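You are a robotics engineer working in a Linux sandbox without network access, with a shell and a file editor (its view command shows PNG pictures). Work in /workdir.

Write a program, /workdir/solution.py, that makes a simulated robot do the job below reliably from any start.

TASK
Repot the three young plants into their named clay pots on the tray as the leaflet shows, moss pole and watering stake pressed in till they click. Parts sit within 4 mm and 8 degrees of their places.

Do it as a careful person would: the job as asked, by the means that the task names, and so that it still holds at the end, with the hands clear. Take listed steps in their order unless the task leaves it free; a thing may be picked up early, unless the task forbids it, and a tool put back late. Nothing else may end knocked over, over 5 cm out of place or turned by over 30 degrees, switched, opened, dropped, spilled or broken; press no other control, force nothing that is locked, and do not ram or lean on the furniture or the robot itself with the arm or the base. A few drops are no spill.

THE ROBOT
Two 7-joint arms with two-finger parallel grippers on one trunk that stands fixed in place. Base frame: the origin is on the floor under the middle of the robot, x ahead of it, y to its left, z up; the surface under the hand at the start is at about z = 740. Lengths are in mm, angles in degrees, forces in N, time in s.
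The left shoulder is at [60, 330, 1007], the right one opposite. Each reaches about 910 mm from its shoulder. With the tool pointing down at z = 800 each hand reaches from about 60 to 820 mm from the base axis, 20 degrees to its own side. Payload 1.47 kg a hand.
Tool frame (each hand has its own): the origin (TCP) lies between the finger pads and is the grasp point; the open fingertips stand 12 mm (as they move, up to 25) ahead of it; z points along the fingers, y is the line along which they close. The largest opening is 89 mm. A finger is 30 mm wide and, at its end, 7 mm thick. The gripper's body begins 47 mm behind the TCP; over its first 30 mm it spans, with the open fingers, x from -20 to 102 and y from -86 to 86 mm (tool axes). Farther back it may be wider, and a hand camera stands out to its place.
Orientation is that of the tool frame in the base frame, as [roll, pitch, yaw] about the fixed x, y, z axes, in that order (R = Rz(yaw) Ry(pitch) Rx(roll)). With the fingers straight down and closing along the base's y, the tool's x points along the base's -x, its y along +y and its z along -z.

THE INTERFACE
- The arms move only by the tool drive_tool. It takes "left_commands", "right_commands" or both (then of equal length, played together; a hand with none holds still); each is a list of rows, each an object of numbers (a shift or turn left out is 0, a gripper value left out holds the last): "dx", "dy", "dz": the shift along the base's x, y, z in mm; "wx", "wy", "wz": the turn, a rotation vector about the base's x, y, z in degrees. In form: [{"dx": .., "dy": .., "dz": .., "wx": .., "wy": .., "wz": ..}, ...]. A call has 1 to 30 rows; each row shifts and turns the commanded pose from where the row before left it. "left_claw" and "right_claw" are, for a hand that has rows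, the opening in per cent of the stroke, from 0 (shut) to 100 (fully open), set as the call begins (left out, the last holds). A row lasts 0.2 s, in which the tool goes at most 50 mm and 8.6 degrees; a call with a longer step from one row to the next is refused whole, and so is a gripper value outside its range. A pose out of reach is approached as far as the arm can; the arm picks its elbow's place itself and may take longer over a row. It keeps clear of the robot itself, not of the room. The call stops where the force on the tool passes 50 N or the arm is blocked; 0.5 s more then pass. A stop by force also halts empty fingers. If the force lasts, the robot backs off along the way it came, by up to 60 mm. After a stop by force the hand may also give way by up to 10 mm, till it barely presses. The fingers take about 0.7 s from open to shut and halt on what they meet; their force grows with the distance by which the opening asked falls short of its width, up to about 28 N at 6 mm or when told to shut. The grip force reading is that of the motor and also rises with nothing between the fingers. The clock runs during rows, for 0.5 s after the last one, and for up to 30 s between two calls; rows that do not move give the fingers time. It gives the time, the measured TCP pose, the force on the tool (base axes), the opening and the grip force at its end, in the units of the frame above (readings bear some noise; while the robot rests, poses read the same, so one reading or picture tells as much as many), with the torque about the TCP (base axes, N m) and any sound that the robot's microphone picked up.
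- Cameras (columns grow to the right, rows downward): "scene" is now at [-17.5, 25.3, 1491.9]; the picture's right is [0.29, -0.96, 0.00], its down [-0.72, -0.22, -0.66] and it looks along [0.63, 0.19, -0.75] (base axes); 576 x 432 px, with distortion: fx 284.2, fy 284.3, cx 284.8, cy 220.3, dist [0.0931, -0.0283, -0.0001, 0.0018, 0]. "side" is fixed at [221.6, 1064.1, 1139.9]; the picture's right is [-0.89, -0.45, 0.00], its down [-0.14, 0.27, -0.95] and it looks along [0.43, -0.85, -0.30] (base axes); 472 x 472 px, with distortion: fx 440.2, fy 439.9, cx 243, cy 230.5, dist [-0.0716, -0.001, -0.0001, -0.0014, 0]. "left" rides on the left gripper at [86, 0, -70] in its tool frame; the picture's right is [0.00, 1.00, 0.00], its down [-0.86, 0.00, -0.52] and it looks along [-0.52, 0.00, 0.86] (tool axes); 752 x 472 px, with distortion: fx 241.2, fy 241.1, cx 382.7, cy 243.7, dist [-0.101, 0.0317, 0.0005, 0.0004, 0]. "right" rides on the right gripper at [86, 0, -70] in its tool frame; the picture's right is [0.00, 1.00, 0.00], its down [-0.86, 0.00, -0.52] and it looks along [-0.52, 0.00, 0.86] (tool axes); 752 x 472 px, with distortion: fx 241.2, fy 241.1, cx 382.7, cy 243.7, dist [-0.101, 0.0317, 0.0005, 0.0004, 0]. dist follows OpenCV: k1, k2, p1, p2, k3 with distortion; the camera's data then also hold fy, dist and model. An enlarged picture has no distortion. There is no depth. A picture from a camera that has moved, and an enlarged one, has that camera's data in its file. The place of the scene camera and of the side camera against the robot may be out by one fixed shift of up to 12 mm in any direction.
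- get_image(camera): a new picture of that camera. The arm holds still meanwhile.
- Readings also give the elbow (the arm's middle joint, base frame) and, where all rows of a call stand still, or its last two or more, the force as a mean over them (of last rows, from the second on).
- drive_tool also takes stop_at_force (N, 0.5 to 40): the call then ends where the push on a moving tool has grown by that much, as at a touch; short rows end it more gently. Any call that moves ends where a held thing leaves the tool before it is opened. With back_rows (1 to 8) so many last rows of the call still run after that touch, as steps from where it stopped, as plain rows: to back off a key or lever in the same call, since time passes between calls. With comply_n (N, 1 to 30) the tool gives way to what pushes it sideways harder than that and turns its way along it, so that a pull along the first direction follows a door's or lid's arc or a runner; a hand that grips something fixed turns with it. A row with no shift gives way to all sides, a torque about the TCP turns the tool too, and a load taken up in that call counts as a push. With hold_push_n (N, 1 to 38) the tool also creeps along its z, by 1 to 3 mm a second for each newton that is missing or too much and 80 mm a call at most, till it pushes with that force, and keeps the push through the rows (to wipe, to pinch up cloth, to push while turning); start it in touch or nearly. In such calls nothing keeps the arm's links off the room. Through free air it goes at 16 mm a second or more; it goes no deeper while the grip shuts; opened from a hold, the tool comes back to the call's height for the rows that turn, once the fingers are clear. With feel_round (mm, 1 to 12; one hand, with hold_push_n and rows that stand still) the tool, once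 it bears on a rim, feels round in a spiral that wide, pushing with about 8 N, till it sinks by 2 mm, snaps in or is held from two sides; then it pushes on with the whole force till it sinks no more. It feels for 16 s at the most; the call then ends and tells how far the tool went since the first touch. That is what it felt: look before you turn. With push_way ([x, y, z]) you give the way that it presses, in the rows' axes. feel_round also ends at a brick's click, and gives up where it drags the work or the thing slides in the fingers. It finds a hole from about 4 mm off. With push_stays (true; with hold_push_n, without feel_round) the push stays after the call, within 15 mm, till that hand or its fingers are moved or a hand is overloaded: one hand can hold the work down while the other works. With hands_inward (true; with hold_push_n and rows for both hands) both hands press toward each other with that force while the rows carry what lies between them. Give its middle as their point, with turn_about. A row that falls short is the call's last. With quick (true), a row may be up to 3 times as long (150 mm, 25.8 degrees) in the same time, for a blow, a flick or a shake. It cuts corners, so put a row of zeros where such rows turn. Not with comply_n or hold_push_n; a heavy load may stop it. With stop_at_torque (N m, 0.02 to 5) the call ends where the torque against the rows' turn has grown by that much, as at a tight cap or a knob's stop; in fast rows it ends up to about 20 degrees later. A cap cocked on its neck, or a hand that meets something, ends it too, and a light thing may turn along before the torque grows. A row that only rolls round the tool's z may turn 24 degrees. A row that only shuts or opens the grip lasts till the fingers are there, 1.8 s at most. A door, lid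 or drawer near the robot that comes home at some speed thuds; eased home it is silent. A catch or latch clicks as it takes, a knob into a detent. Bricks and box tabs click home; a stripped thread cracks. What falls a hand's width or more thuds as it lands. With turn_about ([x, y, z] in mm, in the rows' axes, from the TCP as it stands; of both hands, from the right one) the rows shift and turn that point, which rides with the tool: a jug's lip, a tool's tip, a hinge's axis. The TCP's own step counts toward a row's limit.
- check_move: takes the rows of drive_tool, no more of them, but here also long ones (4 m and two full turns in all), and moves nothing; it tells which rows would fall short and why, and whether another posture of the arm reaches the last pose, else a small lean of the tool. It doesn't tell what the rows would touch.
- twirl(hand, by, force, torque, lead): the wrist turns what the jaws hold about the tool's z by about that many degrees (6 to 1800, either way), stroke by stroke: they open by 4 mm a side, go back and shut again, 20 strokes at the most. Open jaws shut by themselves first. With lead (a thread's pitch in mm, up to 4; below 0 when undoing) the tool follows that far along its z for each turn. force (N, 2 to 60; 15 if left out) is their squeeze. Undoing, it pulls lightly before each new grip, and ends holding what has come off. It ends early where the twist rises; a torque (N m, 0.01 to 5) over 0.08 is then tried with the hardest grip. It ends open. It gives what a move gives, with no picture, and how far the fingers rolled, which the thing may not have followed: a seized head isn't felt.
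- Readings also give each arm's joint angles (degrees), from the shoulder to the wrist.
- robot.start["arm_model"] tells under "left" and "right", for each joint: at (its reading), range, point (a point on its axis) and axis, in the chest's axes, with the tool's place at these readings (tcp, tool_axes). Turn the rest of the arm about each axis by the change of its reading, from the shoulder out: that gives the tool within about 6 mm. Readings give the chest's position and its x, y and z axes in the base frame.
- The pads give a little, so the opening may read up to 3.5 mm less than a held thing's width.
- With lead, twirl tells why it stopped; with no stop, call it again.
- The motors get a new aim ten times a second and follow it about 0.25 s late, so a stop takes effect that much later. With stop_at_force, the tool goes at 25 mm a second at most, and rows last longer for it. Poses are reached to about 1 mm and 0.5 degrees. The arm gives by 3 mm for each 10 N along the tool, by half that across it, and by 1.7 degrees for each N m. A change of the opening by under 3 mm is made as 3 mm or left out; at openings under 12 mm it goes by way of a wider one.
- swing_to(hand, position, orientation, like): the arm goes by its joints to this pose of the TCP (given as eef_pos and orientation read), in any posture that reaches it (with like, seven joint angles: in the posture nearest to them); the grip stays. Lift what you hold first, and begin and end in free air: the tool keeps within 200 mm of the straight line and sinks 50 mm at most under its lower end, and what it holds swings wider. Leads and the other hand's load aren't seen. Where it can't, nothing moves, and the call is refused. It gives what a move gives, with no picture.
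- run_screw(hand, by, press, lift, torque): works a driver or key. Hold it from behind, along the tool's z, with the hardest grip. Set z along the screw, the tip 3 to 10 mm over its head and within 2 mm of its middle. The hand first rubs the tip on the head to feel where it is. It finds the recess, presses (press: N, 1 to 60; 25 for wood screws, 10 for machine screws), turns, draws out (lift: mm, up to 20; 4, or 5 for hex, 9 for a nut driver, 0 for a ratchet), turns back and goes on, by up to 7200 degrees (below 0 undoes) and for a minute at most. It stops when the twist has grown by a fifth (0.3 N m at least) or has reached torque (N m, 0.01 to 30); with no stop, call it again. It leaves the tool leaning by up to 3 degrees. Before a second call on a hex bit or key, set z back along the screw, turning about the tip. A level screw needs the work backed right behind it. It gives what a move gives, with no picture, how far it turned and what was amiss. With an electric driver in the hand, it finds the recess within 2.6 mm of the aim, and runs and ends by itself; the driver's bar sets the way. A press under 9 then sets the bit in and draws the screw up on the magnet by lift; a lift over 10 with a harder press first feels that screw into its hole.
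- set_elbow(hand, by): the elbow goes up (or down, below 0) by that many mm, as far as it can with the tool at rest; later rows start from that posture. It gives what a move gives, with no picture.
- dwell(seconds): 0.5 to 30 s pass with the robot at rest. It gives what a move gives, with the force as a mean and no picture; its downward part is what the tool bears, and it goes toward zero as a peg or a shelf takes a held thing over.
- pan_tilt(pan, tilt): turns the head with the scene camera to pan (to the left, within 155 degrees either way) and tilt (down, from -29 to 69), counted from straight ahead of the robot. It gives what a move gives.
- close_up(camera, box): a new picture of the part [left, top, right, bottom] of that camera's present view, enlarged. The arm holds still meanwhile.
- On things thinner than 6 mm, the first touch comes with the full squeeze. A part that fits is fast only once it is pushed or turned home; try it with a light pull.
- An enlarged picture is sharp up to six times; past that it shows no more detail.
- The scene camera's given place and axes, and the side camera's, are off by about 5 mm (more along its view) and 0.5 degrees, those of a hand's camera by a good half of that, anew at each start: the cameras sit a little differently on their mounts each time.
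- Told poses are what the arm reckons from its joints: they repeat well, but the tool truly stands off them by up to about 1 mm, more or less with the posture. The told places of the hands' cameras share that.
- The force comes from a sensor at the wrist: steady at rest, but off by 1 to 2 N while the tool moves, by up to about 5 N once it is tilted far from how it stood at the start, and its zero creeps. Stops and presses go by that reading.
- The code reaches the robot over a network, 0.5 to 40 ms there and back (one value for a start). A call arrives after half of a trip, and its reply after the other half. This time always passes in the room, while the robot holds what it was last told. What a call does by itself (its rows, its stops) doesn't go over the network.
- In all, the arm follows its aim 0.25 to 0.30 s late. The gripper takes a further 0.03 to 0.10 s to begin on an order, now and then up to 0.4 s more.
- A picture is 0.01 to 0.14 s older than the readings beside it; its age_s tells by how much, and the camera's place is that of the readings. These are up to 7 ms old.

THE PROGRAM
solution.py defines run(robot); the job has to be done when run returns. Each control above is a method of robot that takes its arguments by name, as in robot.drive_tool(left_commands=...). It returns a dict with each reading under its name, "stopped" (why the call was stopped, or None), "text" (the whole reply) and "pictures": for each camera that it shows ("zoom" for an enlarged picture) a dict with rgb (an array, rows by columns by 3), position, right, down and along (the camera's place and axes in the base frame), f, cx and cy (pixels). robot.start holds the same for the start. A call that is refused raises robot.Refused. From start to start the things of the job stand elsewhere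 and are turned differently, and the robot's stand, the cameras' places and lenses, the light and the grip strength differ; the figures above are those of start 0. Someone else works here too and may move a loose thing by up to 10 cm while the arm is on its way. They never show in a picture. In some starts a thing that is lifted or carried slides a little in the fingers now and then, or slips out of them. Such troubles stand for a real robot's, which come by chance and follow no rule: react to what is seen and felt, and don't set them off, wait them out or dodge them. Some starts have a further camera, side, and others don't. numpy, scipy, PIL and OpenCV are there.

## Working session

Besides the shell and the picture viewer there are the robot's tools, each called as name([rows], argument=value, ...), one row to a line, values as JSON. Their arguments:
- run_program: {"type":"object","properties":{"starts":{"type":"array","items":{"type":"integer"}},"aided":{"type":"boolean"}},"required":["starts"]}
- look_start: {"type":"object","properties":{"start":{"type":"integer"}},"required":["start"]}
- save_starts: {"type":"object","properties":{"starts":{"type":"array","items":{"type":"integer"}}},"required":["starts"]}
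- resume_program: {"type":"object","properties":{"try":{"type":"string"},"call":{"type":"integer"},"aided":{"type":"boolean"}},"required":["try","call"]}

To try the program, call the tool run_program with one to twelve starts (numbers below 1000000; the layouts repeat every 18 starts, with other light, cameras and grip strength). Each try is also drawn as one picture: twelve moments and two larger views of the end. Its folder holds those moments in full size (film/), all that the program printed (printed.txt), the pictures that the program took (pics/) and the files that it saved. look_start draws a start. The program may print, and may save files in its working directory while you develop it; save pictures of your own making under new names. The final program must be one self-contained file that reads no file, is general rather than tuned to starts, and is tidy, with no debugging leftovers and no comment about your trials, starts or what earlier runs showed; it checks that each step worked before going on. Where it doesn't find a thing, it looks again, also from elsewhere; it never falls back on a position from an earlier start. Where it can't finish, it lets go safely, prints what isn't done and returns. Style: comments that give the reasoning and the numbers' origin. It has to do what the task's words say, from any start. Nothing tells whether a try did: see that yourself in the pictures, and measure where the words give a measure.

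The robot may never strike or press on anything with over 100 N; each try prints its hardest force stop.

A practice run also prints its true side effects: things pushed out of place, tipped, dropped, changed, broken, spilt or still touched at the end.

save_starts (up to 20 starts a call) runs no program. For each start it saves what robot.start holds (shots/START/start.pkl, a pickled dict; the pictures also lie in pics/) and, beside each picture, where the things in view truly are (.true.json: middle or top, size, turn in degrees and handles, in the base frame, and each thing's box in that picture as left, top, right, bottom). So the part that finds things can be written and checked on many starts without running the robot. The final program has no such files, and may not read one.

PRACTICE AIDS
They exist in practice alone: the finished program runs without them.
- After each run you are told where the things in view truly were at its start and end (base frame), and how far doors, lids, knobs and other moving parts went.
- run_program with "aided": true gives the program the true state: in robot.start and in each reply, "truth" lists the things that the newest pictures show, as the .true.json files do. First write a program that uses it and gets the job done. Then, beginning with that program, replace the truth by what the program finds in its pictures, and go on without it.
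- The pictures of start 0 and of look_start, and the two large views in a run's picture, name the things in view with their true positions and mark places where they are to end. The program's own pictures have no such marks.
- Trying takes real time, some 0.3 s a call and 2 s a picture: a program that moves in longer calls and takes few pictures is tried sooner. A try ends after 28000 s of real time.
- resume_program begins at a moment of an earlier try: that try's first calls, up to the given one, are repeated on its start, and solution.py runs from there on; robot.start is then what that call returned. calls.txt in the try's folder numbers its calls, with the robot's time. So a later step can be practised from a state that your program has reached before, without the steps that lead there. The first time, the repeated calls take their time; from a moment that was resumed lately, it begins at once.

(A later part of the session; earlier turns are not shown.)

```bash
cd /workdir && cat src/70_plans.py src/72_mount.py
```

```text
# ---------------------------------------------------------------- choosing a grip

class Bench:
    """The parts as last seen, and the fixed things round them."""

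    def __init__(self):
        self.tray, self.pack, self.block, self.leaflet = Tray(), Pack(), Block(), Leaflet()
        self.pots = [Pot("terracotta pot", 25), Pot("cream pot", 29), Pot("slate pot", 33)]
        self.discs = [Disc(f"drain disc for the {pot.name}") for pot in self.pots]
        self.plants = make_plants()
        self.canes = [Cane("moss pole", [(12.3, 35), (12.3, 222)], 205.0),
                      Cane("watering stake", [(8, 32), (8, 76), (14, 94), (14, 124)], 70.0)]
        self.things = [self.tray, self.pack, self.block, *self.pots, *self.discs, *self.plants, *self.canes, self.leaflet]
        # The robot's columns and mast with the margin that it keeps, the fence, and the neighbours' kits.
        self.fixed = [lathe([(90, 740), (90, 1090), (0, 1090)], (60, y), 14) for y in (330, -330)] + [
            lathe([(70, 740), (70, 1550)], (-60, 0), 14), sheet((945, -900, BENCH), (0, 1800, 0), (0, 0, 700), 15),
            sheet((835, -370, BENCH), (0, -400, 0), (110, 0, 270), 12), slab((665, -425), 330, 230, 25),
            slab((665, -690), 330, 300, 150), slab((620, 940), 440, 300, 150)]

    def space(self, without=(), extra=()):
        parts = [thing.points() for thing in self.things if thing.T is not None and thing not in without]
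        return Space(self.fixed + parts + list(extra), BENCH)

    def home(self, thing):
        """The part that takes the thing, and the thing's pose in it, as the leaflet shows."""
        if thing in self.pots:
            return self.tray, self.tray.ring(self.pots.index(thing) - 1)
        if thing in self.canes:
            plant = self.plants[2 * self.canes.index(thing)]
            return plant, plant.T @ pose((*Plant.SOCKET, Plant.SEAT))
        pot = self.pots[(self.discs + self.plants).index(thing) % 3]
        height = Pot.FLOOR + Disc.THICK * (thing in self.plants)
        return pot, upright(*pot.at + height * UP, yaw_of(self.tray.T) + 110 * (thing is self.plants[2]))

    def is_home(self, thing, distance=8.0, angle=12.0):
        """A disc's or cane's yaw is set as it is put in, and not judged afterward."""
        if any(part.T is None for part in (thing, self.tray, *self.pots)) or thing in self.canes and any(p.T is None for p in self.plants):
            return False
        place = self.home(thing)[1]
        turn = wrap(yaw_of(thing.T) - yaw_of(place), 360 / len(thing.turns))
        return norm(thing.at - place[:3, 3]) < distance and (len(thing.turns) > 2 or abs(turn) < angle)


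class Move:
    """One part carried by one hand: the tool's pose in the part's frame, where the part is taken and set down,
    and the ways (in the tool's frame) by which the open hand comes and leaves. A final move takes it home."""

    def __init__(self, hand, thing, k, source, target, way_in, way_out):
        self.hand, self.thing, self.k, self.source, self.target = hand, thing, k, source, target
        self.grip, self.width, _ = (column[k] for column in thing.grip_table())
        self.gape, self.release = self.width + np.array(thing.slack)
        self.way_in, self.way_out, self.descent, self.final = way_in, way_out, None, True
        self.pick = (hand, k, source.tobytes())

    def pick_poses(self):
        grasp = self.source @ self.grip
        return [grasp @ pose(self.way_in), grasp, shifted(grasp, self.thing.lift_at(self.source) * UP)]

    def put_poses(self):
        seat = self.target @ self.grip
        return [shifted(seat, self.thing.lift_at(self.target) * UP), seat, seat @ pose(self.way_out)]


class Planner:
    WAY, LEAST_GAP, FAIR = 70.0, 2.0, 14.0

    def __init__(self, bench, thing):
        self.bench, self.thing = bench, thing
        self.grips, self.widths, self.dislike = thing.grip_table()
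        self.others, self.own = bench.space(without=[thing]), Space([thing.cloud], -1000)
        # What has been worked out already, and the picks that no way leads down to.
        self.known, self.cut_off = {}, set()
        # Free spots on the bench, for all but a cane, which can't stand by itself.
        grid = np.array([(x, y, BENCH) for x in (420, 490, 560, 630, 700) for y in range(-250, 620, 70)])
        columns = np.array([[(x, y, BENCH + z, 60) for z in (30, 130, 230)] for x, y, _ in grid])
        self.spots = [upright(*spot, yaw) for spot in grid[self.others.gaps(columns, floor=False) > 20]
                      for yaw in range(0, 360, 30 if thing.round else 20) if not isinstance(thing, Cane)]

    def sweep(self, space, tool, shift, balls):
        """The least gap along a straight move: roughly first, then, as leaves are thin, every 5 mm."""
        for spacing in (24, 5):
            tools = np.tile(tool, (int(norm(shift) / spacing) + 2, 1, 1))
            tools[:, :3, 3] += np.linspace(np.zeros(3), shift, len(tools))
            gap = space.gaps(placed(tools, balls)).min()
            if not self.LEAST_GAP <= gap < 18:
                break
        return gap

    def access(self, k, T, leaving):
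        """With the part at T: the least gap round the hand at grip k, on its best way to it, and that way."""
        grip, gape = self.grips[k], self.widths[k] + self.thing.slack[leaving]
        key = (np.round(T @ grip, 2) + 0.0).tobytes(), gape
            opened, shut = hand_balls(gape), hand_balls(self.widths[k])
            gap, best = self.others.gaps(placed(T @ grip, opened))[0], (-1.0, None)
            if gap >= self.LEAST_GAP:
                gap = min(gap, self.sweep(self.others, T @ grip, self.thing.lift_at(T) * UP, shut))
            if gap >= self.LEAST_GAP:
                for way in self.WAY * unit(np.array([-grip[:3, 2], UP - grip[:3, 2], -grip[:3, 2] * (1, 1, 0.01), UP])):
                    least = min(gap, self.sweep(self.own, grip, way, opened), self.sweep(self.others, T @ grip, T[:3, :3] @ way, opened))
                    if least > best[0] + 1.0:
                        best = (least, way @ grip[:3, :3])
                    if least > min(gap - 1, 7):
                        break
            self.known[key] = best

    def comfort(self, hand, places, which):
        """For [place, grip of which, bend of the wrist]: the arm's cost there or lifted off it, and joints 5 and 7."""
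        low, high = np.split(self.postures(hand, [*places, *(shifted(T, self.thing.lift_at(T) * UP) for T in places)], which), 2)
        low[..., 0] = np.maximum(low[..., 0], high[..., 0])
        return low

    def postures(self, hand, places, which):
        """The cost is inf where the arm can't reach or its links would touch something."""
        tools = (np.array(places)[:, None] @ self.grips[which][None]).reshape(-1, 4, 4)
        # On a round part many pairs of place and grip come to the same pose of the tool.
        _, first, same = np.unique(np.round(tools, 2).reshape(-1, 16) + 0.0, axis=0, return_index=True, return_inverse=True)
        tools = tools[first]
        table = np.tile([np.inf, 0, 0], (len(tools), 2, 1))
        flange = tools[:, :3, 3] - norm(hand.kinematics.hand) * tools[:, :3, 2]
        near = np.flatnonzero(np.linalg.norm(flange - hand.kinematics.shoulder, axis=1) < hand.kinematics.stretch + 80)
        for part in np.array_split(near, len(near) // 500 + 1) if len(near) else ():
            q, elbows, wrists, forearms, cost = hand.kinematics.best(tools[part], 12.0)
            fine = np.nonzero(np.isfinite(cost))
            if len(fine[0]):
                links = arm_balls(tools[part[fine[0]]], elbows[fine], wrists[fine], forearms[fine])
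                cost[fine] = np.where(self.others.gaps(links) > 8, cost[fine], np.inf)
            table[part] = np.stack([cost, q[..., 4], q[..., 6]], -1)
        return table[same.ravel()].reshape(len(places), -1, 2, 3)

    @staticmethod
    def effort(a, b):
        """The cost of going between two entries of comfort. A wrist that has to turn far runs into its stops."""
        return (a[..., 0] + b[..., 0] + np.sum(((a[..., 1:] - b[..., 1:]) / 130) ** 4, -1)).min(-1)

    @staticmethod
    def tightness(gap):
        return (max(10.0 - gap, 0.0) / 3.5) ** 2

    def moves(self, hands, source, targets, enough=25):
        """The best moves from source to any of the targets, as (cost, move)."""
        candidates, everything = [], np.arange(len(self.grips))
        for hand, extra in hands:
            first = self.comfort(hand, [source], everything)[0]
            which = np.flatnonzero(np.isfinite(first[..., 0]).any(1))
            if len(which):
                turn = np.array([wrap(yaw_of(target) - yaw_of(source)) / 150 for target in targets]) ** 2
                cost = self.effort(first[which], self.comfort(hand, targets, which)) + self.dislike[which] + extra + turn[:, None]
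                candidates += [(cost[j, i], hand, which[i], j) for j, i in zip(*np.nonzero(np.isfinite(cost)))]
        found = []
        for cost, hand, k, j in sorted(candidates, key=lambda entry: entry[0]):
            if len(found) >= enough and (cost > found[0][0] or len(found) >= 6 * enough):
                break
            gap_in, way_in = self.access(k, source, False)
            if gap_in >= self.LEAST_GAP:
                gap_out, way_out = self.access(k, targets[j], True)
                if gap_out >= self.LEAST_GAP:
                    move = Move(hand, self.thing, k, source, targets[j], way_in, way_out)
                    found.append((cost + self.tightness(gap_in) + self.tightness(gap_out), move))
                    found.sort(key=lambda entry: entry[0])
        return found

    def usable(self, hands, places, leaving, count):
        """The count best grips at any of the places, as (cost of the grip, hand, k, its entry of comfort)."""
        candidates, found = [], []
        for hand, extra in hands:
            table = self.comfort(hand, places, np.arange(len(self.grips)))
            cost = table[..., 0].min(-1) + self.dislike + extra
            candidates += [(cost[j, k], hand, k, j, table[j, k]) for j, k in zip(*np.nonzero(np.isfinite(cost)))]
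        for cost, hand, k, j, entry in sorted(candidates, key=lambda entry: entry[0]):
            gap, _ = self.access(k, places[j], leaving)
            if gap >= self.LEAST_GAP and not any(other[1:3] == (hand, k) for other in found):
                found.append((cost - entry[:, 0].min() + self.tightness(gap), hand, k, entry))
            if len(found) == count:
                break
        return found

    def on_spots(self, hand, k):
        """The entries of comfort for grip k at every free spot."""
        if (hand, k) not in self.known:
            self.known[hand, k] = self.comfort(hand, self.spots, [k])[:, 0]
        return self.known[hand, k]

    def stopovers(self, hands, source, targets, stops):
        """Moves to a free spot from which the part should reach a target with stops - 1 further stopovers,
        as (cost of the whole chain, move), the cheapest first."""
        starts, ends = self.usable(hands, [source], False, 14), self.usable(hands, targets, True, 14)
        if not (self.spots and starts and ends):
            return
        first, last = (np.array([cost + self.effort(entry, self.on_spots(hand, k)) for cost, hand, k, entry in grips])
                       for grips in (starts, ends))
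        rest = last.min(0)
        if stops > 1:
            tables = [self.on_spots(hand, k) for hand, _ in hands for k in range(0, len(self.grips), len(self.grips) // 8 + 1)]
            near = np.argsort(rest)[:60]
            rest = np.min([(self.effort(table[:, None], table[None, near]) + rest[near]).min(1) for table in tables], 0)
        way = sum(np.array([norm(spot[:3, 3] - T[:3, 3]) for spot in self.spots]) for T in (source, targets[0]))
        rest = rest + way / 400
        for j in np.argsort(first.min(0) + rest)[:80]:
            for i in np.argsort(first[:, j])[:3]:
                _, hand, k, _ = starts[i]
                gap, way_out = self.access(k, self.spots[j], True)
                move = Move(hand, self.thing, k, source, self.spots[j], self.access(k, source, False)[1], way_out)
                if np.isfinite(first[i, j] + rest[j]) and gap >= self.LEAST_GAP and move.pick not in self.cut_off:
                    yield first[i, j] + rest[j], move
                    break

    def turnable(self, move):
        """A quick test of the joints alone, before the costly one."""
        kinematics, (_, grasp, lifted), (above, seat, _) = move.hand.kinematics, move.pick_poses(), move.put_poses()
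        for posture in kinematics.postures(grasp):
            for whole in level_legs(lifted, above):
                middle = whole.at([0.5])[0]
                for bow, rise in ((70, 50), (-30, 140)):
                    top = shifted(middle, bow * unit((kinematics.shoulder - middle[:3, 3]) * (1, 1, 0)) + rise * UP)
                    legs = chain_of([grasp, lifted, top, above, seat], True)
                    if kinematics.follow(posture, np.concatenate([leg.steps(35, 8) for leg in legs])) is not None:
                        return True
        return False

    def rehearsed(self, move, ease=0.0):
        """True if the arm can be led through the whole move, from free air back to free air."""
        if not (ease or self.turnable(move)):
            return False
        kinematics, pick, put = move.hand.kinematics, move.pick_poses(), move.put_poses()
        before, after = (Router(kinematics, self.bench.space([self.thing], [apply(T, self.thing.cloud)]), hand_balls(gape), ease)
                         for T, gape in ((move.source, move.gape), (move.target, move.release)))
        load = placed(inverse(move.grip), self.thing.balls)[0]
        loaded = Router(kinematics, self.others, np.vstack([hand_balls(move.width), load]), ease)
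        for move.descent in before.descents(pick):
            _, angles = loaded.carry(move.descent[2], pick[2], put[0], put[1:])
            if angles is not None and any(True for _ in after.climbs(angles, put[2])):
                return True
        if move.descent is None:
            self.cut_off.add(move.pick)
        return False

    def renewed(self, move):
        """True if a move planned earlier still works, now that the part stands where it does."""
        move.source = self.thing.T
        gap, move.way_in = self.access(move.k, move.source, False)
        return gap >= self.LEAST_GAP and any(self.rehearsed(move, ease) for ease in (0.0, 0.5))

    def chain(self, hands, source, targets, stops, limit, tries):
        """A rehearsed list of moves with that many stopovers and a cost under limit, or an empty one."""
        moves = self.stopovers(hands, source, targets, stops) if stops else self.moves(hands, source, targets, tries)
        for cost, move in islice((entry for entry in moves if entry[1].pick not in self.cut_off), tries):
            if cost < limit and self.rehearsed(move):
                move.final = not stops
                rest = self.chain(hands, move.target, targets, stops - 1, limit, 4) if stops else []
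                if rest or not stops:
                    return [move] + rest
        return []

    def choose(self, hands, targets):
        """The moves that take the part to one of the targets. A stopover is better than a cramped grip."""
        for stops, limit in ((0, self.FAIR), (1, 2 * self.FAIR), (0, np.inf), (2, np.inf), (1, np.inf)):
            moves = self.chain(hands, self.thing.T, targets, stops, limit, 20)
            if moves:
                return moves
        return []


# ---------------------------------------------------------------- the hand cameras' mounts

# The mount as given; the true one is a few millimetres off it, anew at each start.
MOUNT = pose((86.3, 0, -70.3), Rotation.from_rotvec((-24.41, -24.41, 87.58), degrees=True).as_matrix())


def finger_outline():
    """Edges of the fully open fingers (dark on whatever lies behind) in the tool frame, measured on pictures."""
    edges = np.vstack([line_edge(a, b, across, -LIGHT, count) for a, b, across, count in (
        ((-8.9, 44.4, 10.05), (11.1, 44.4, 10.05), (0, -1, 1), 12), ((-13.6, 44.4, 4.1), (-13.6, 44.4, -23.9), (-1, -1, 0), 16),
        ((16.3, 51.4, 5.1), (16.3, 51.4, -1.9), (1, 1, 0), 6), ((15.7, 52.95, -7.9), (15.7, 52.9, -25.9), (1, 1, 0), 12),
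        ((14.9, 47.5, 10.6), (14.9, 50, 10.6), (0, 0, 1), 5), ((7.1, 71.1, -39.9), (7.1, 79.8, -48.9), (0, 1, 1), 12))])
    return np.vstack([edges, edges * np.r_[[1, -1, 1] * 3, 1, 1, 1]])


def true_mount(picture):
    """The camera's pose on the tool, from where its picture shows the open fingers."""
    edges, view = finger_outline(), View(picture, MOUNT)
    ticks = np.arange(-8, 8.1, 0.8)
    shifts = np.stack(np.meshgrid(ticks, ticks, ticks), -1).reshape(-1, 3)
    pixels, normal = view.pixels(edges[:, :3] + shifts[:, None]), edge_normals(view, np.eye(4), edges)[2]
    score = np.clip((view.colours(pixels + 2 * normal) - view.colours(pixels - 2 * normal)) @ LIGHT, -0.1, 0.3).sum(1)
    fingers, _ = fit_outline([(view, edges)], pose(shifts[score.argmax()]), (2, 2, 2, 0, 0, 0), (1.2, 1.0))
    return inverse(fingers) @ MOUNT
```

```bash
cd /workdir && cat src/76_survey.py src/78_eyes.py src/74_finding.py log_tail.py
```

```text
class Survey:
    """Finds every part afresh in pictures from overhead. What stands as it did keeps its pose, which was taken from closer."""

    MIDDLE, SPAN = upright(610, 150, BENCH), (310, 570)

    def __init__(self, bench, views):
        self.bench, self.views = bench, views
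        self.old = {thing: thing.T for thing in bench.things}
        self.riders = [thing for thing in bench.things if thing.T is not None and bench.tray.T is not None
                       and thing is not bench.tray and Tray.bears(bench.tray.T, thing.at)]

    def others(self, thing):
        """Parts of the same kind are left out: at their old places they would hide the very thing that is sought."""
        return [other for other in self.bench.things if type(other) is not type(thing)]

    def near(self, thing, T, guess):
        """Within what fits from overhead are off by: 6.5 mm, 10 among the leaves on the tray, and 12 degrees for a plant,
        2 for the long parts."""
        period, angle = (360, 12) if isinstance(thing, Plant) else (180, 180 if thing.round else 2)
        distance = 10 if thing in self.riders else 6.5
        return guess is not None and norm((T - guess)[:3, 3]) < distance and abs(wrap(yaw_of(T) - yaw_of(guess), period)) < angle

    def take(self, thing, T, *guesses):
        thing.T = None if T is None else next((guess for guess in (self.old[thing], *guesses) if self.near(thing, T, guess)), T)

    def find_one(self, thing, around, span, turn, count=3):
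        fixes = hunt(self.views, thing, self.others(thing), around, span, turn, count, [self.old[thing]])
        self.take(thing, fixes[0].T if fixes else None)

    def grounded(self, T):
        return upright(*T[:2, 3], BENCH + Tray.FLOOR * Tray.bears(self.bench.tray.T, T[:3, 3]), yaw_of(T))

    def name_pots(self):
        """A pot that stands where one stood is that one; the rest go by their colours."""
        pots = self.bench.pots
        places = sorted((self.grounded(pot.T) for pot in pots), key=lambda T: -warmth(self.views, T))
        order = max(permutations(places), key=lambda order: sum(self.near(pot, T, self.old[pot]) for pot, T in zip(pots, order)))
        for pot, T in zip(pots, order):
            self.take(pot, T)

    def find_among(self, things, holders):
        """Each thing is tried where it was, at its home and in the holders; the best matches are served first.
        A plant that is in none of these may have been turned there, or stand anywhere on the bench."""
        places = {thing: [T for T in (self.old[thing], self.bench.home(thing)[1], *holders) if T is not None] for thing in things}
        found = {}
        for turn in (12, 180):
            trials = []
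            for thing in things:
                if thing not in found:
                    fixes = [locate(self.views, thing, T, self.others(thing), 10, turn) for T in places[thing]]
                    if turn == 180 and not thing.round:
                        fixes += hunt(self.views, thing, self.others(thing), self.MIDDLE, self.SPAN, turn)
                    trials += [(thing, fix) for fix in fixes if fix.match > thing.sure]
            for thing, fix in sorted(trials, key=lambda trial: -merit(trial[1])):
                if thing not in found and all(norm((fix.T - T)[:2, 3]) > 30 for T in found.values()):
                    found[thing] = fix.T
        for thing in things:
            self.take(thing, found.get(thing), *places[thing])

    def is_disc(self, fix):
        return fix.match > 0.6 and slots(self.views, fix.T)[1] > 0.02

    def find_discs(self):
        """A disc that was put into a pot is taken to be there while the pot's floor is hidden. The others are shared
        out from left to right."""
        discs, loose = self.bench.discs, []
        others = self.others(discs[0])
        for disc in discs:
            fix, old = locate(self.views, disc, self.bench.home(disc)[1], others, 5), self.old[disc]
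            if self.is_disc(fix) or fix.count < 60 and old is not None and old[2, 3] > BENCH + 7:
                self.take(disc, self.bench.home(disc)[1])
            else:
                loose.append(disc)
        fixes = hunt(self.views, discs[0], others, self.MIDDLE, self.SPAN, 0, 6, [disc.T for disc in loose]) if loose else []
        poses = [self.grounded(upright(*fix.T[:3, 3], slots(self.views, fix.T)[0])) for fix in fixes
                 if self.is_disc(fix) and all(norm((fix.T - pot.T)[:2, 3]) > 40 for pot in self.bench.pots)][:len(loose)]
        for disc, T in zip(loose, sorted(poses, key=lambda T: -T[1, 3]) + [None] * 3):
            self.take(disc, T)

    def missing(self):
        """Does the search, and gives the parts that it didn't find. Later stages need the earlier ones."""
        bench, pots = self.bench, self.bench.pots
        fixes = hunt(self.views, pots[0], self.others(pots[0]), self.MIDDLE, self.SPAN, 0, 5, [pot.T for pot in pots])
        for pot, T in zip(pots, [fix.T for fix in fixes] + [None] * 3):
            pot.T = T
        self.find_one(bench.pack, upright(650, -100, BENCH), (250, 330), 90)
        self.find_one(bench.block, self.MIDDLE, self.SPAN, 90, 6)
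        self.find_one(bench.tray, upright(700, 150, BENCH, -90), (200, 350), 35)
        self.find_one(bench.leaflet, upright(840, 300, BENCH, -90), (80, 250), 20)
        missing = [thing for thing in (*pots, bench.pack, bench.block, bench.tray, bench.leaflet) if thing.T is None]
        if missing:
            return missing
        for thing in self.riders:
            self.old[thing] = bench.tray.T @ inverse(self.old[bench.tray]) @ self.old[thing]
        self.old[bench.tray] = bench.tray.T
        self.name_pots()
        self.find_among(bench.plants, [bench.pack.cup(k) @ upright(0, 0, 0, turn) for k in (-1, 0, 1) for turn in (0, 180)])
        if all(plant.T is not None for plant in bench.plants):
            self.find_among(bench.canes, [bench.block.hole(k) for k in (-1, 1)])
        self.find_discs()
        return [thing for thing in bench.things if thing.T is None]


class Eyes:
    """Takes the pictures, and keeps the model of the bench true to them."""

    # Where the hands look down from, as (hand, x, y); the second round only where something is missing.
    POSTS = (((0, 500, 450), (0, 500, 130), (1, 540, -150)), ((0, 450, 620), (0, 640, 290), (1, 640, 20), (1, 480, -330)))

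    def __init__(self, job):
        self.job, self.robot, self.bench = job, job.robot, job.bench
        self.mounts = {hand: true_mount(job.state["pictures"][hand.name]) for hand in job.hands}
        self.faint, self.unread = set(), set()

    @staticmethod
    def picture(reply):
        return next(iter(reply["pictures"].values()))

    def look(self, hand):
        """A new picture, with its camera placed in the base frame and in the tool's."""
        picture = self.picture(self.robot.get_image(camera=hand.name))
        mount, balls = self.mounts[hand], hand_balls(round(hand.opening))
        others = placed(inverse(hand.tool), screens_of(self.bench.things, hand.load))[0]
        return View(picture, hand.tool @ mount, placed(hand.tool, balls)[0]), View(picture, mount, np.vstack([balls, others]))

    def survey(self):
        survey = Survey(self.bench, [])
        for posts in self.POSTS:
            for k, x, y in posts:
                hand = self.job.hands[k]
                # Leaning by 24 degrees, the hand has its camera look nearly straight down.
                self.job.lead(hand, hand.kinematics.postures(pose((x, y, 1150), tool_axes(0, 24, 180)))[0])
                hand.set_claw(Hand.STROKE)
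                survey.views.append(self.look(hand)[0])
            missing = survey.missing()
            if not missing:
                break
        moved = {thing for thing in self.bench.things if thing.T is not survey.old[thing]}
        self.faint -= moved
        self.unread |= moved & set(self.bench.pots)
        if missing:
            raise Trouble("not to be found: " + ", ".join(thing.name for thing in missing))

    def read_labels(self):
        """The head sees the collars from the side. Its place is known less well, so each pot is sought anew in its picture."""
        pots = [pot for pot in self.bench.pots if pot in self.unread]
        if not pots:
            return
        self.job.park_both()
        self.job.state = self.robot.pan_tilt(pan=12, tilt=48)
        whole = View(self.picture(self.robot.get_image(camera="scene")))
        size = np.array(whole.tone.shape[1::-1])
        for pot in pots:
            middle = pot.at + Pot.HEIGHT / 2 * UP
            half = size * max(75 / whole.scale(middle) / size[1], 1 / 12)
            centre = np.clip(whole.pixels(middle), half, size - half)
            view = View(self.picture(self.robot.close_up(camera="scene", box=[int(edge) for edge in (*centre - half, *centre + half)])))
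            fix = locate([view], pot, pot.T, self.bench.things, 42)
            if fix.match > 0.4:
                view.place = shifted(view.place, pot.at - fix.T[:3, 3])
                pot.T = upright(*pot.at, label_yaw(view, pot, self.bench.things))
                self.unread.remove(pot)

    def check(self, view, thing, span, enough):
        """Looks for a standing part round its last place, and corrects that: fully where enough edge points are in sight.
        Gives their number if the part is there, minus that if it is gone, and 0 if the picture doesn't tell."""
        fix = locate([view], thing, thing.T, self.bench.things, span, 3 if thing is self.bench.tray else 10)
        if fix.count < 25 or fix.match < thing.sure:
            return -fix.count * (fix.count >= 25 and fix.match < 0.7 * thing.sure)
        if isinstance(thing, Cane) and fix.count < 100 and norm((view.eye - thing.at)[:2]) > 80:
            # Seen from the side with its foot hidden, its distance is a guess.
            return fix.count
        yaw, depth = slots([view], fix.T) if isinstance(thing, Disc) else (0, 0)
        seen = upright(*fix.T[:3, 3], yaw if depth > 0.02 else yaw_of(fix.T))
        thing.T = Leg(thing.T, seen, True).at([min((fix.count - 20) / (enough - 20), 1)])[0]
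        return fix.count

    def miss(self, thing):
        """The alarm is raised once. If the survey then finds the part where it was, it is merely hard to see from close by."""
        if thing not in self.faint:
            self.faint.add(thing)
            raise Trouble(f"the {thing.name} is not where it was")

    def find(self, hand, thing, span):
        if self.check(self.look(hand)[0], thing, span, 30) < 0:
            self.miss(thing)

    def watch(self, hand, holder):
        """Looks how the load sits in the fingers, and where its holder is. The load may hide most of that; then the tray
        vouches for it."""
        view, inner = self.look(hand)
        fix = track(inner, hand.load, hand.hold)
        slid = norm((fix.T - hand.hold)[:3, 3]) > hand.load.noise or norm(turn_between(fix.T, hand.hold)) > 3
        if slid and fix.match > hand.load.sure and fix.count >= 25:
            hand.hold, hand.load.T = fix.T, hand.tool @ fix.T
        if holder is not None:
            evidence = self.check(view, holder, 12, 60)
            if -80 < evidence <= 0 and holder is not self.bench.tray:
                support = self.check(view, self.bench.tray, 12, 60)
                evidence = support if support > 0 else evidence + support
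            if evidence < -35:
                self.miss(holder)


# ---------------------------------------------------------------- finding the parts in pictures

Fix = namedtuple("Fix", "T match count")
FAR_ABOVE = 2000 * UP


def screens_of(things, but):
    """The things as balls so large that no ray slips through between them."""
    return np.vstack([Thing.screens] + [placed(thing.T, thing.balls * (1, 1, 1, 3))[0] for thing in things
                                        if thing is not but and thing.T is not None])


def sights_of(views, thing, T, others=(), held=False):
    """For each view, that part of the thing's outline at T which nothing hides."""
    screens = np.vstack([placed(T, thing.screens)[0], screens_of(others, thing)])
    outlines = [thing.outline(apply(inverse(T), view.eye)) for view in views]
    return [(view, outline[view.shows(apply(T, outline[:, :3]), screens) & (held | (outline[:, 2] >= thing.sunk))])
            for view, outline in zip(views, outlines)]


def trial_turns(thing, turn, step):
    """Yaws so close that no point of the thing moves by more than one and a half steps between them."""
    pitch = np.degrees(1.5 * step / np.abs(thing.cloud[:, :2]).max())
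    return [0.0] if thing.round else np.linspace(-turn, turn, 2 * int(turn / pitch) + 3)


def locate(views, thing, T, others, span=12.0, turn=8.0):
    """The thing standing upright within span (mm) and turn (degrees) of T. The count tells how many edge points are in sight."""
    step = max(span / 12, 1.0)
    for stage in ("search", "fit"):
        sights = sights_of(views, thing, T, others)
        count = sum(len(outline) for _, outline in sights)
        if count < 20:
            return Fix(T, 0.0, count)
        if stage == "search":
            T = search(sights, T, span, step, trial_turns(thing, turn, step))[0]
    return Fix(*fit_outline(sights, T, (4, 4, 0, 0, 0, 4 * (not thing.round)), (2.0 * step, 2.0, 1.5)), count)


def hunt(views, thing, others, around, span, turn=0.0, count=3, known=()):
    """All the places within span of around where the thing matches, the best first. Those in known are always tried."""
    outline, starts = thing.outline(FAR_ABOVE), [T for T in known if T is not None]
    for group in [views] + [[view] for view in views] * thing.round:
        starts += search([(view, outline) for view in group], around, span, 2.5, trial_turns(thing, turn, 3.5), count)
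    fixes = [locate(views, thing, T, others, 6.0, 5.0) for T in apart(starts, lambda T: T, 6.0)]
    return apart(sorted((fix for fix in fixes if fix.match > thing.sure), key=merit, reverse=True), lambda fix: fix.T, 40.0)


def merit(fix):
    """A match counts for less where little of the thing is in sight."""
    return fix.match * fix.count / (fix.count + 15)


def apart(entries, pose_of, distance):
    kept = []
    for entry in entries:
        if all(norm((pose_of(entry) - pose_of(other))[:2, 3]) > distance for other in kept):
            kept.append(entry)
    return kept


def warmth(views, T):
    """Red over blue on the far inner wall of a pot at T: most for terracotta, least for slate."""
    wall, tones = circle_edge(47, 91, WARM), []
    for view in views:
        points = apply(T, wall[~facing(apply(inverse(T), view.eye), wall, -0.1), :3])
        tones += list(view.colours(view.pixels(points[view.shows(points)])) @ WARM)
    return np.median(tones) if tones else 0.0


def slots(views, T):
    """A disc's twelve dark slots as a wave round its top: the yaw nearest to that of T, and the depth in the clearest view."""
    points = np.vstack([ring(radius, Disc.THICK, 120) for radius in (16, 18, 20, 22)])
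    wave, sums = np.exp(12j * np.arctan2(points[:, 1], points[:, 0])), [0j]
    for view in views:
        seen = view.shows(apply(T, points))
        if seen.sum() > 100:
            light = view.colours(view.pixels(apply(T, points[seen]))) @ LIGHT
            sums.append(np.mean((np.median(light) - light).clip(-0.3, 0.5) * wave[seen]))
    return yaw_of(T) + np.degrees(np.angle(sum(sums))) / 12, np.abs(sums).max()


def label_yaw(view, pot, others):
    """A pot's yaw (0 to 180) from the print on its collar: there the colour changes sharply from degree to degree."""
    aside = np.arange(-74.0, 75)
    angles = bearing(view.eye - pot.at) + aside
    points = pot.at + np.array([[54.4 * heading(angle) + z * UP for angle in angles] for z in (89, 90.5, 92, 93.5)])
    colours = view.colours(view.pixels(points))
    # Toward the pot's sides the letters crowd together and blur: less change is asked for there, and it counts for less.
    frontal = np.cos(np.radians(aside)) ** 2
    change = np.linalg.norm(np.gradient(colours, axis=1), axis=-1).mean(0) / (0.04 + 0.12 * frontal)
    seen = frontal * view.shows(points[1], screens_of(others, pot))
    printed = np.minimum(ndimage.grey_closing(change, 5), 1) * seen
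    # With the letters closed over, the paper is a band that is bluer than any of the pots; it ends 41 degrees from its middle.
    paper = ndimage.grey_closing(colours[..., 2], (1, 9)).mean(0)
    rise = np.clip(ndimage.correlate1d(paper, [-1, -1, 0, 1, 1]) / 0.6, -1, 1) * ndimage.minimum_filter1d(seen, 5)
    yaws = np.arange(180.0)
    off_middle = wrap(angles - yaws[:, None] - 90, 180)
    ends = -np.sign(off_middle) * (np.abs(np.abs(off_middle) - 41) < 1.5)
    score = (np.abs(off_middle) < pot.lettering) @ (printed - 0.45 * seen) + 3 * ends @ rise
    return yaws[ndimage.gaussian_filter1d(score, 1.5, mode="wrap").argmax()]


def track(view, thing, hold):
    """The held thing's pose in the tool's frame, in which the view is given too. It may have slid along the pads
    or swivelled between them. A cane's lean shows only at its lower end."""
    sights, fixes = sights_of([view], thing, hold, held=True), []
    swivel = 0.2 if thing.round and np.sum(sights[0][1][:, 2] < 45) < 10 else thing.swivel
    slides = [(0, 0, 0), (0, 0, 6), (0, 0, -6), (6, 0, 0), (-6, 0, 0)]
    turns = [*3 * np.eye(3), *-3 * np.eye(3), *[(0, turn, 0) for turn in (-6, -4.5, -1.5, 1.5, 4.5, 6)]] if swivel > 1 else []
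    for change in [(*slide, 0, 0, 0) for slide in slides] + [(0, 0, 0, *turn) for turn in turns]:
        T = nudged(hold, np.array(change, float), np.zeros(3))
        T, _ = fit_outline(sights, T, (5, 1, 5, swivel, swivel, swivel), (5.0, 3.0, 1.5), np.zeros(3))
        fixes.append(Fix(T, match(sights, T), len(sights[0][1])))
    best = max(fixes, key=lambda fix: fix.match - 0.004 * norm(fix.T[:3, 3] - hold[:3, 3]))
    sights = sights_of([view], thing, best.T, held=True)
    return Fix(*fit_outline(sights, best.T, (2, 0.5, 2, *[swivel / 2] * 3), (2.0, 1.2), np.zeros(3)), best.count)


import pickle, time, traceback
LOG=[]; CALLS=[]; OUT=open('log.txt','w')
def say(*a): print(*a,file=OUT,flush=True)
NAMES=['tray','pack','block','terracotta w','cream w','slate w','disc','disc','disc','monstera','money','ear','pole','stake']
class Spy:
    def __init__(s,r): s.r=r; s.start=r.start; s.Refused=r.Refused; s.truth=r.start.get('truth'); s.job=None
    def __getattr__(s,n):
        def f(**k):
            r=getattr(s.r,n)(**k); s.truth=r.get('truth'); j=s.job
            CALLS.append(dict(name=n,args={a:b for a,b in k.items() if 'commands' not in a},hand=[a[0] for a in k if 'commands' in a],**{a:b for a,b in r.items() if a not in('pictures','truth')}))
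            if n in('get_image','close_up'):
                LOG.append(dict(tag=TAG[0],cam=k['camera'],call=len(CALLS),thing=j.move and j.bench.things.index(j.move.thing),pic=list(r['pictures'].values())[0],truth=r.get('truth') or [],state={a:b for a,b in j.state.items() if a not in('pictures','truth')},belief=[t.T for t in j.bench.things],load=[(h.load and j.bench.things.index(h.load),h.hold,h.gape) for h in j.hands]))
            h=[l for l in r['text'].split('\n') if l.startswith('heard')]
            if h: say('   HEARD',h,len(CALLS))
            if r.get('stopped') and 'as was asked' not in r['stopped']: say('   STOP',len(CALLS),r['stopped'][:150])
            return r
        return f
TAG=['']
def true_pose(thing):
    j=SPY.job; k=j.bench.things.index(thing)
    c=[t for t in SPY.truth or [] if k<14 and NAMES[k] in t['name'] and 'cedar' not in t['name']]
    if not c or thing.T is None: return ''
    t=min(c,key=lambda t:norm(np.array(t['centre'][:2])-thing.at[:2]))
    T=upright(*t['centre'][:2],t['foot_top_z'][0],t['yaw'])@pose((0,9.2*isinstance(thing,Plant),0))
    per=360/len(thing.turns) if k>2 else 180
    return 'err %s y%d%s'%((thing.at-T[:3,3]).round().astype(int),round(wrap(yaw_of(thing.T)-t['yaw'],per)) if k<12 else 0,' TILT %s'%t['tilt'] if t['tilt']>1 else '')
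def wrapm(cls,name,before=None,after=None):
    g=getattr(cls,name); static=isinstance(cls.__dict__[name],staticmethod)
    def f(*a,**k):
        c=before(*a,**k) if before else None
        r=g(*a,**k)
        if after: after(r,c,*a,**k)
        return r
    setattr(cls,name,staticmethod(f) if static else f)
def tag(t): return lambda *a,**k:TAG.__setitem__(0,t)
def head(): return 'c%d t%d'%(len(CALLS),SPY.job.state['t'])
def pk(j,m):
    g=m.grip; say('---',m.thing.name,m.hand.name,'az %d tilt %d %s'%(bearing(g[:3,2]),180-lean_of(g),'t' if g[2,0]>0 else ''),'final' if m.final else 'STOPOVER %s'%m.target[:2,3],head())
wrapm(Job,'pick',pk,lambda r,c,j,m:say('  lifted',head(),'op',m.hand.opening,'gf',m.hand.reading('grasp_force')))
wrapm(Eyes,'find',lambda e,h,t,s:TAG.__setitem__(0,{15:'entry',6:'grasp',10:'out'}[s]))
wrapm(Eyes,'watch',lambda e,h,o:(TAG.__setitem__(0,'near'),h.hold)[1],lambda r,c,e,h,o:say('    load',('SLID %s %s'%((h.hold-c)[:3,3].round(1),turn_between(c,h.hold).round(1))) if h.hold is not c else '',true_pose(h.load)))
wrapm(Eyes,'check',lambda e,v,t,*a:t.T,lambda r,c,e,v,t,*a:say('   ',TAG[0],'p%d'%(len(LOG)-1),t.name[:12],'ev',r,'moved',(t.T-c)[:2,3].round(1),'y%.0f'%wrap(yaw_of(t.T)-yaw_of(c)),true_pose(t)))
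wrapm(Eyes,'survey',lambda e:(TAG.__setitem__(0,'over'),say('=== survey',head())),lambda r,c,e:say('  ',head(),'open',[e.bench.things.index(t) for t in e.job.open_parts()],[t.at[:2].round().astype(int).tolist() for t in e.bench.things]))
wrapm(Eyes,'read_labels',lambda e:(TAG.__setitem__(0,'label'),[p.T for p in e.bench.pots],len(e.unread))[1:],lambda r,c,e:c[1] and say('=== labels',head(),[round(wrap(yaw_of(p.T)-yaw_of(T),180)) for p,T in zip(e.bench.pots,c[0])],[round(wrap(yaw_of(p.T)-yaw_of(e.bench.tray.T),180)) for p in e.bench.pots],'unread',len(e.unread)))
def fl(r,c,h,goal,force,step=5.):
    if r or step<=3: say('    feel',force,'stop' if r else 'free','short',(h.tool-goal)[:3,3].round(1),'F',h.reading('contact_force'),'c%d'%len(CALLS))
wrapm(Hand,'feel',None,fl)
_ti=Trouble.__init__
def ti(s,*a): _ti(s,*a); say('!!! TROUBLE',*a,head())
Trouble.__init__=ti
_ji=Job.__init__
def ji(s,r): SPY.job=s; _ji(s,r)
Job.__init__=ji
_run=run
def run(robot):
    global SPY
    SPY=Spy(robot)
    try: _run(SPY)
    except Exception: traceback.print_exc(file=OUT); print(traceback.format_exc()[-400:])
    say('END',head(),'cpu',round(time.process_time()))
    pickle.dump(dict(start=robot.start,data=LOG,calls=CALLS),open('data.pkl','wb')); OUT.close()
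```

```bash
cd /workdir && cat src/10_geometry.py src/60_routes.py
```

```text
from collections import namedtuple
from functools import lru_cache, partial
from itertools import islice, permutations

import cv2
import numpy as np
from scipy import ndimage
from scipy.optimize import least_squares
from scipy.spatial import cKDTree
from scipy.spatial.transform import Rotation

UP = np.array([0.0, 0.0, 1.0])


# ---------------------------------------------------------------- poses (4 x 4, mm)

def rot(axis, degrees):
    return Rotation.from_rotvec(np.radians(degrees) * np.asarray(axis, float)).as_matrix()


def rot_z(degrees):
    c, s = np.cos(np.radians(degrees)), np.sin(np.radians(degrees))
    return np.array([[c, -s, 0], [s, c, 0], [0, 0, 1.0]])


def pose(position=(0, 0, 0), axes=None):
    T = np.eye(4)
    T[:3, 3] = position
    if axes is not None:
        T[:3, :3] = axes
    return T


def upright(x, y, z, yaw=0.0):
    return pose((x, y, z), rot_z(yaw))


def inverse(T):
    return pose(-T[:3, :3].T @ T[:3, 3], T[:3, :3].T)


def apply(T, points):
    return np.asarray(points, float) @ T[:3, :3].T + T[:3, 3]


def shifted(T, by):
    return pose(T[:3, 3] + by, T[:3, :3])


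def yaw_of(T):
    return np.degrees(np.arctan2(T[1, 0] - T[0, 1], T[0, 0] + T[1, 1]))


def lean_of(T):
    return np.degrees(np.arccos(np.clip(T[2, 2], -1, 1)))


def turn_between(A, B):
    """Rotation vector (degrees, base axes) that takes the axes of A to those of B."""
    return Rotation.from_matrix(B[:3, :3] @ A[:3, :3].T).as_rotvec(degrees=True)


def wrap(angle, period=360.0):
    return (angle + period / 2) % period - period / 2


def unit(v):
    return v / np.maximum(np.linalg.norm(v, axis=-1, keepdims=True), 1e-12)


def norm(v):
    return float(np.linalg.norm(v))


def heading(degrees):
    return np.array([np.cos(np.radians(degrees)), np.sin(np.radians(degrees)), 0.0])


def bearing(v):
    return np.degrees(np.arctan2(v[1], v[0]))


def tool_axes(azimuth, tilt, roll=0.0):
    """Fingers leaning by tilt from straight down toward azimuth. At roll 0 they close level
    and the camera is on the near, lower side; at roll 180 it is on top."""
    return rot_z(azimuth) @ rot((0, 1, 0), -tilt) @ rot_z(roll) @ np.diag([-1.0, 1.0, -1.0])


def ring(radius, z=0.0, count=48, centre=(0, 0)):
    a = np.arange(count) * 2 * np.pi / count
    return np.c_[centre[0] + radius * np.cos(a), centre[1] + radius * np.sin(a), np.full(count, float(z))]


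# ---------------------------------------------------------------- routes

class Space:
    """What a hand and its load have to keep clear of: a cloud of surface points, and the bench."""

    def __init__(self, clouds, bench):
        self.tree = cKDTree(np.vstack(clouds), balanced_tree=False)
        self.bench = bench

    def gaps(self, balls, floor=True):
        """The least gap for each set of balls [n, m, 4]; gaps over 40 mm all count as 40."""
        centres, radii = balls[..., :3], balls[..., 3]
        gap = np.full(radii.shape, 40.0)
        for part, widest in ((radii <= 14, 14), (radii > 14, 62)):
            if part.any():
                gap[part] = self.tree.query(centres[part], distance_upper_bound=widest + 40)[0] - radii[part]
        if floor:
            gap = np.minimum(gap, centres[..., 2] - radii - self.bench)
        return np.minimum(gap.min(-1), 40.0)


def placed(tools, balls):
    tools = np.asarray(tools).reshape(-1, 4, 4)
    centres = np.einsum("nij,mj->nmi", tools[:, :3, :3], balls[:, :3]) + tools[:, None, :3, 3]
    return np.concatenate([centres, np.broadcast_to(balls[None, :, 3:], centres.shape[:2] + (1,))], -1)


class Leg:
    """A straight move. A level leg turns about the vertical, which keeps a load upright; any other
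    turns the fingers' direction the short way and rolls about it. laps adds whole turns."""

    def __init__(self, start, end, level=False, laps=0):
        self.start, self.end, self.level, self.laps = start, end, level, laps
        A, B = start[:3, :3], end[:3, :3]
        self.axis = UP if level else A[:, 2]
        moved = B @ A.T @ self.axis
        cross = np.cross(self.axis, moved)
        self.swing = unit(cross) * np.arctan2(norm(cross), self.axis @ moved)
        rest = Rotation.from_rotvec(-self.swing).as_matrix() @ B @ A.T
        self.twist = Rotation.from_matrix(rest).as_rotvec() @ self.axis + 2 * np.pi * laps
        self.length = norm(end[:3, 3] - start[:3, 3])
        self.angle = np.degrees(np.hypot(self.twist, norm(self.swing)))

    def at(self, shares):
        shares = np.asarray(shares, float)[:, None]
        turn = Rotation.from_rotvec(shares * self.swing) * Rotation.from_rotvec(shares * self.twist * self.axis)
        tools = np.tile(np.eye(4), (len(shares), 1, 1))
        tools[:, :3, :3] = turn.as_matrix() @ self.start[:3, :3]
        tools[:, :3, 3] = self.start[:3, 3] + shares * (self.end[:3, 3] - self.start[:3, 3])
        return tools

    def steps(self, shift=14.0, turn=4.0):
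        count = int(max(1, np.ceil(self.length / shift), np.ceil(self.angle / turn)))
        return self.at(np.arange(1, count + 1) / count)

    def paced(self, shift, turn):
        """One pose a row, the first and last rows shorter so that nothing is jerked."""
        need = max(self.length / shift, self.angle / turn, 0.01)
        count = int(np.ceil(need + 1)) if need > 1 else 1 + (need > 0.4)
        pace = np.minimum(1.0, np.minimum(np.arange(count) + 1, count - np.arange(count)) / 2)
        return self.at(np.cumsum(pace) / pace.sum())

    def effort(self):
        return np.hypot(self.length, 4 * self.angle) + 40


def chain_of(poses, level=False):
    return [Leg(a, b, level) for a, b in zip(poses, poses[1:])]


def level_legs(start, end):
    """The two ways round between two poses of an upright load, the shorter first."""
    return sorted((Leg(start, end, True, laps) for laps in (0, 1, -1)), key=Leg.effort)[:2]


def reversed_legs(legs):
    return [Leg(leg.end, leg.start, leg.level, leg.laps * -1) for leg in legs[::-1]]


class Router:
    """Tries ways for one arm, with the given balls round its tool, on the model of the arm and the bench.
    Plans are made with full margins; ease (0 to 1) gives them up where things turned out otherwise."""

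    # A swing sinks by 50 mm at most, and the tallest part tops out at 1020.
    HIGH = 1130.0

    def __init__(self, kinematics, space, balls, ease=0.0):
        self.kinematics, self.space, self.balls, self.ease = kinematics, space, balls, ease
        self.ends = []

    def set_ends(self, *poses):
        """Right over these poses the way may be as tight as they are; the margin grows with the distance."""
        self.ends = [(T[:2, 3], min(self.space.gaps(placed(T, self.balls))[0] - 1.5, 4.0) - 4 * self.ease) for T in poses]

    def trace(self, q, legs):
        """The arm's angles after the legs, or None if it can't follow them."""
        for leg in legs:
            trail = self.kinematics.follow(q, leg.steps())
            if trail is None or not self.kinematics.allows(trail[2], 240 - 60 * self.ease).all():
                return None
            if self.kinematics.margin(trail[0]).min() < 6 - 15 * self.ease:
                return None
            if np.any(self.space.gaps(arm_balls(leg.steps(), *trail[1:])) < 6 - 10 * self.ease):
                return None
            q = trail[0][-1]
        return q

    def clear(self, legs):
        tools = np.concatenate([leg.steps() for leg in legs])
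        need = np.full(len(tools), 15 - 9 * self.ease)
        for position, gap in self.ends:
            need = np.minimum(need, gap + 0.15 * np.linalg.norm(tools[:, :2, 3] - position, axis=1))
        return all(np.all(self.space.gaps(placed(tools[part], self.balls)) >= need[part])
                   for part in (slice(len(tools) // 2, len(tools) // 2 + 1), slice(None, None, 5), slice(None)))

    def inward(self, T, by):
        return shifted(T, by * unit((self.kinematics.shoulder - T[:3, 3]) * (1, 1, 0)))

    def climbs(self, q, start):
        """Ways from start up into free air, the plainest first, each with the angles at its top."""
        self.set_ends(start)
        if start[2, 3] > self.HIGH - 5:
            yield [], q
        for back, rise in ((0, 0), (0, 60), (50, 0), (0, 130), (50, 60), (100, 0), (100, 100)):
            knee = shifted(start @ pose((0, 0, -back)), rise * UP)
            for pull in (0, 70, 140, 220, -70):
                top = self.inward(shifted(knee, max(self.HIGH - knee[2, 3], 10) * UP), pull)
                legs = chain_of([start, knee, top] if back or rise else [start, top])
                end = self.trace(q, legs) if top[0, 3] > 230 and self.clear(legs) else None
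                if end is not None:
                    yield legs, end

    def descents(self, poses):
        """Ways down from free air through the poses, found backward from a good posture at the last one:
        (angles at the top, legs to the first pose, angles at the last)."""
        onward = chain_of(poses)
        for posture in self.kinematics.postures(poses[-1]):
            q = self.trace(posture, reversed_legs(onward))
            for legs, top in self.climbs(q, poses[0]) if q is not None else ():
                end = self.trace(top, reversed_legs(legs) + onward)
                if end is not None:
                    yield top, reversed_legs(legs), end
                    break

    def carry(self, q, start, goal, then):
        """A way that keeps the load upright: straight, or up, across and down, also bowed toward the shoulder.
        From its end the arm has to be able to follow the poses in then. Gives the legs and the angles after those."""
        self.set_ends(start, goal)
        heights = max(start[2, 3], goal[2, 3]) + np.array([0, 40, 80, 125, 175, 230, 290])
        for whole in level_legs(start, goal):
            routes, failures = [], 0
            for height in heights:
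                a, b = (shifted(T, (height - T[2, 3]) * UP) for T in (start, goal))
                for bow in (0, 80, 160, -70):
                    middle = self.inward(whole.at([0.5])[0], bow)
                    middle[2, 3] = height
                    routes += [[start, first, middle, last, goal] for first in (start, a) for last in (goal, b)]
            routes = np.array(routes)
            routes = routes[np.isfinite(self.kinematics.best(routes[:, 1:4], 12.0)[-1][:, int(q[5] < 0)]).reshape(-1, 3).all(1)]
            spans = np.linalg.norm(np.diff(routes[..., :3, 3], axis=1), axis=-1)
            for k in np.argsort((spans + 30 * (spans > 0.5)).sum(1)):
                legs = [leg for leg in chain_of(routes[k], True) if leg.length > 0.5 or leg.angle > 0.2]
                if failures < 5 and (not legs or self.clear(legs)):
                    end = self.trace(q, legs + chain_of([goal, *then]))
                    if end is not None:
                        return legs, end
                    failures += 1
        return None, None

    def swings(self, start, goal):
        """Ways between two postures in free air, as the postures to swing to in turn. The joints move evenly, if need
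        be by way of a more upright arm; each stretch is so short that the robot has no cause to seek its own way."""
        for upright_share in (0, 0.25, 0.5, 0.75):
            middle = (start + goal) / 2 * (1 - upright_share * np.array([0, 1, 0, 1, 0, 0, 0]))
            path = np.vstack([np.linspace(start, middle, 21), np.linspace(middle, goal, 21)[1:]])
            tools, points, axes = (np.array(part) for part in zip(*map(self.kinematics.chain, path)))
            links = arm_balls(tools, points[:, 3], points[:, 4], axes[:, 4])
            if min(self.space.gaps(placed(tools, self.balls))[3:-3].min() - 30, self.space.gaps(links)[3:-3].min() - 15) < 0:
                continue
            tips, stops = tools[:, :3, 3], [0]
            while stops[-1] < 40:
                i = stops[-1]
                stops.append(next(j for j in range(20 if upright_share and i < 20 else 40, i, -1)
                                  if np.linalg.norm(tips[i:j + 1] - np.linspace(tips[i], tips[j], j - i + 1), axis=1).max() < 170
                                  and tips[i:j + 1, 2].min() > min(tips[i, 2], tips[j, 2]) - 40))
            yield path[stops[1:]]
```

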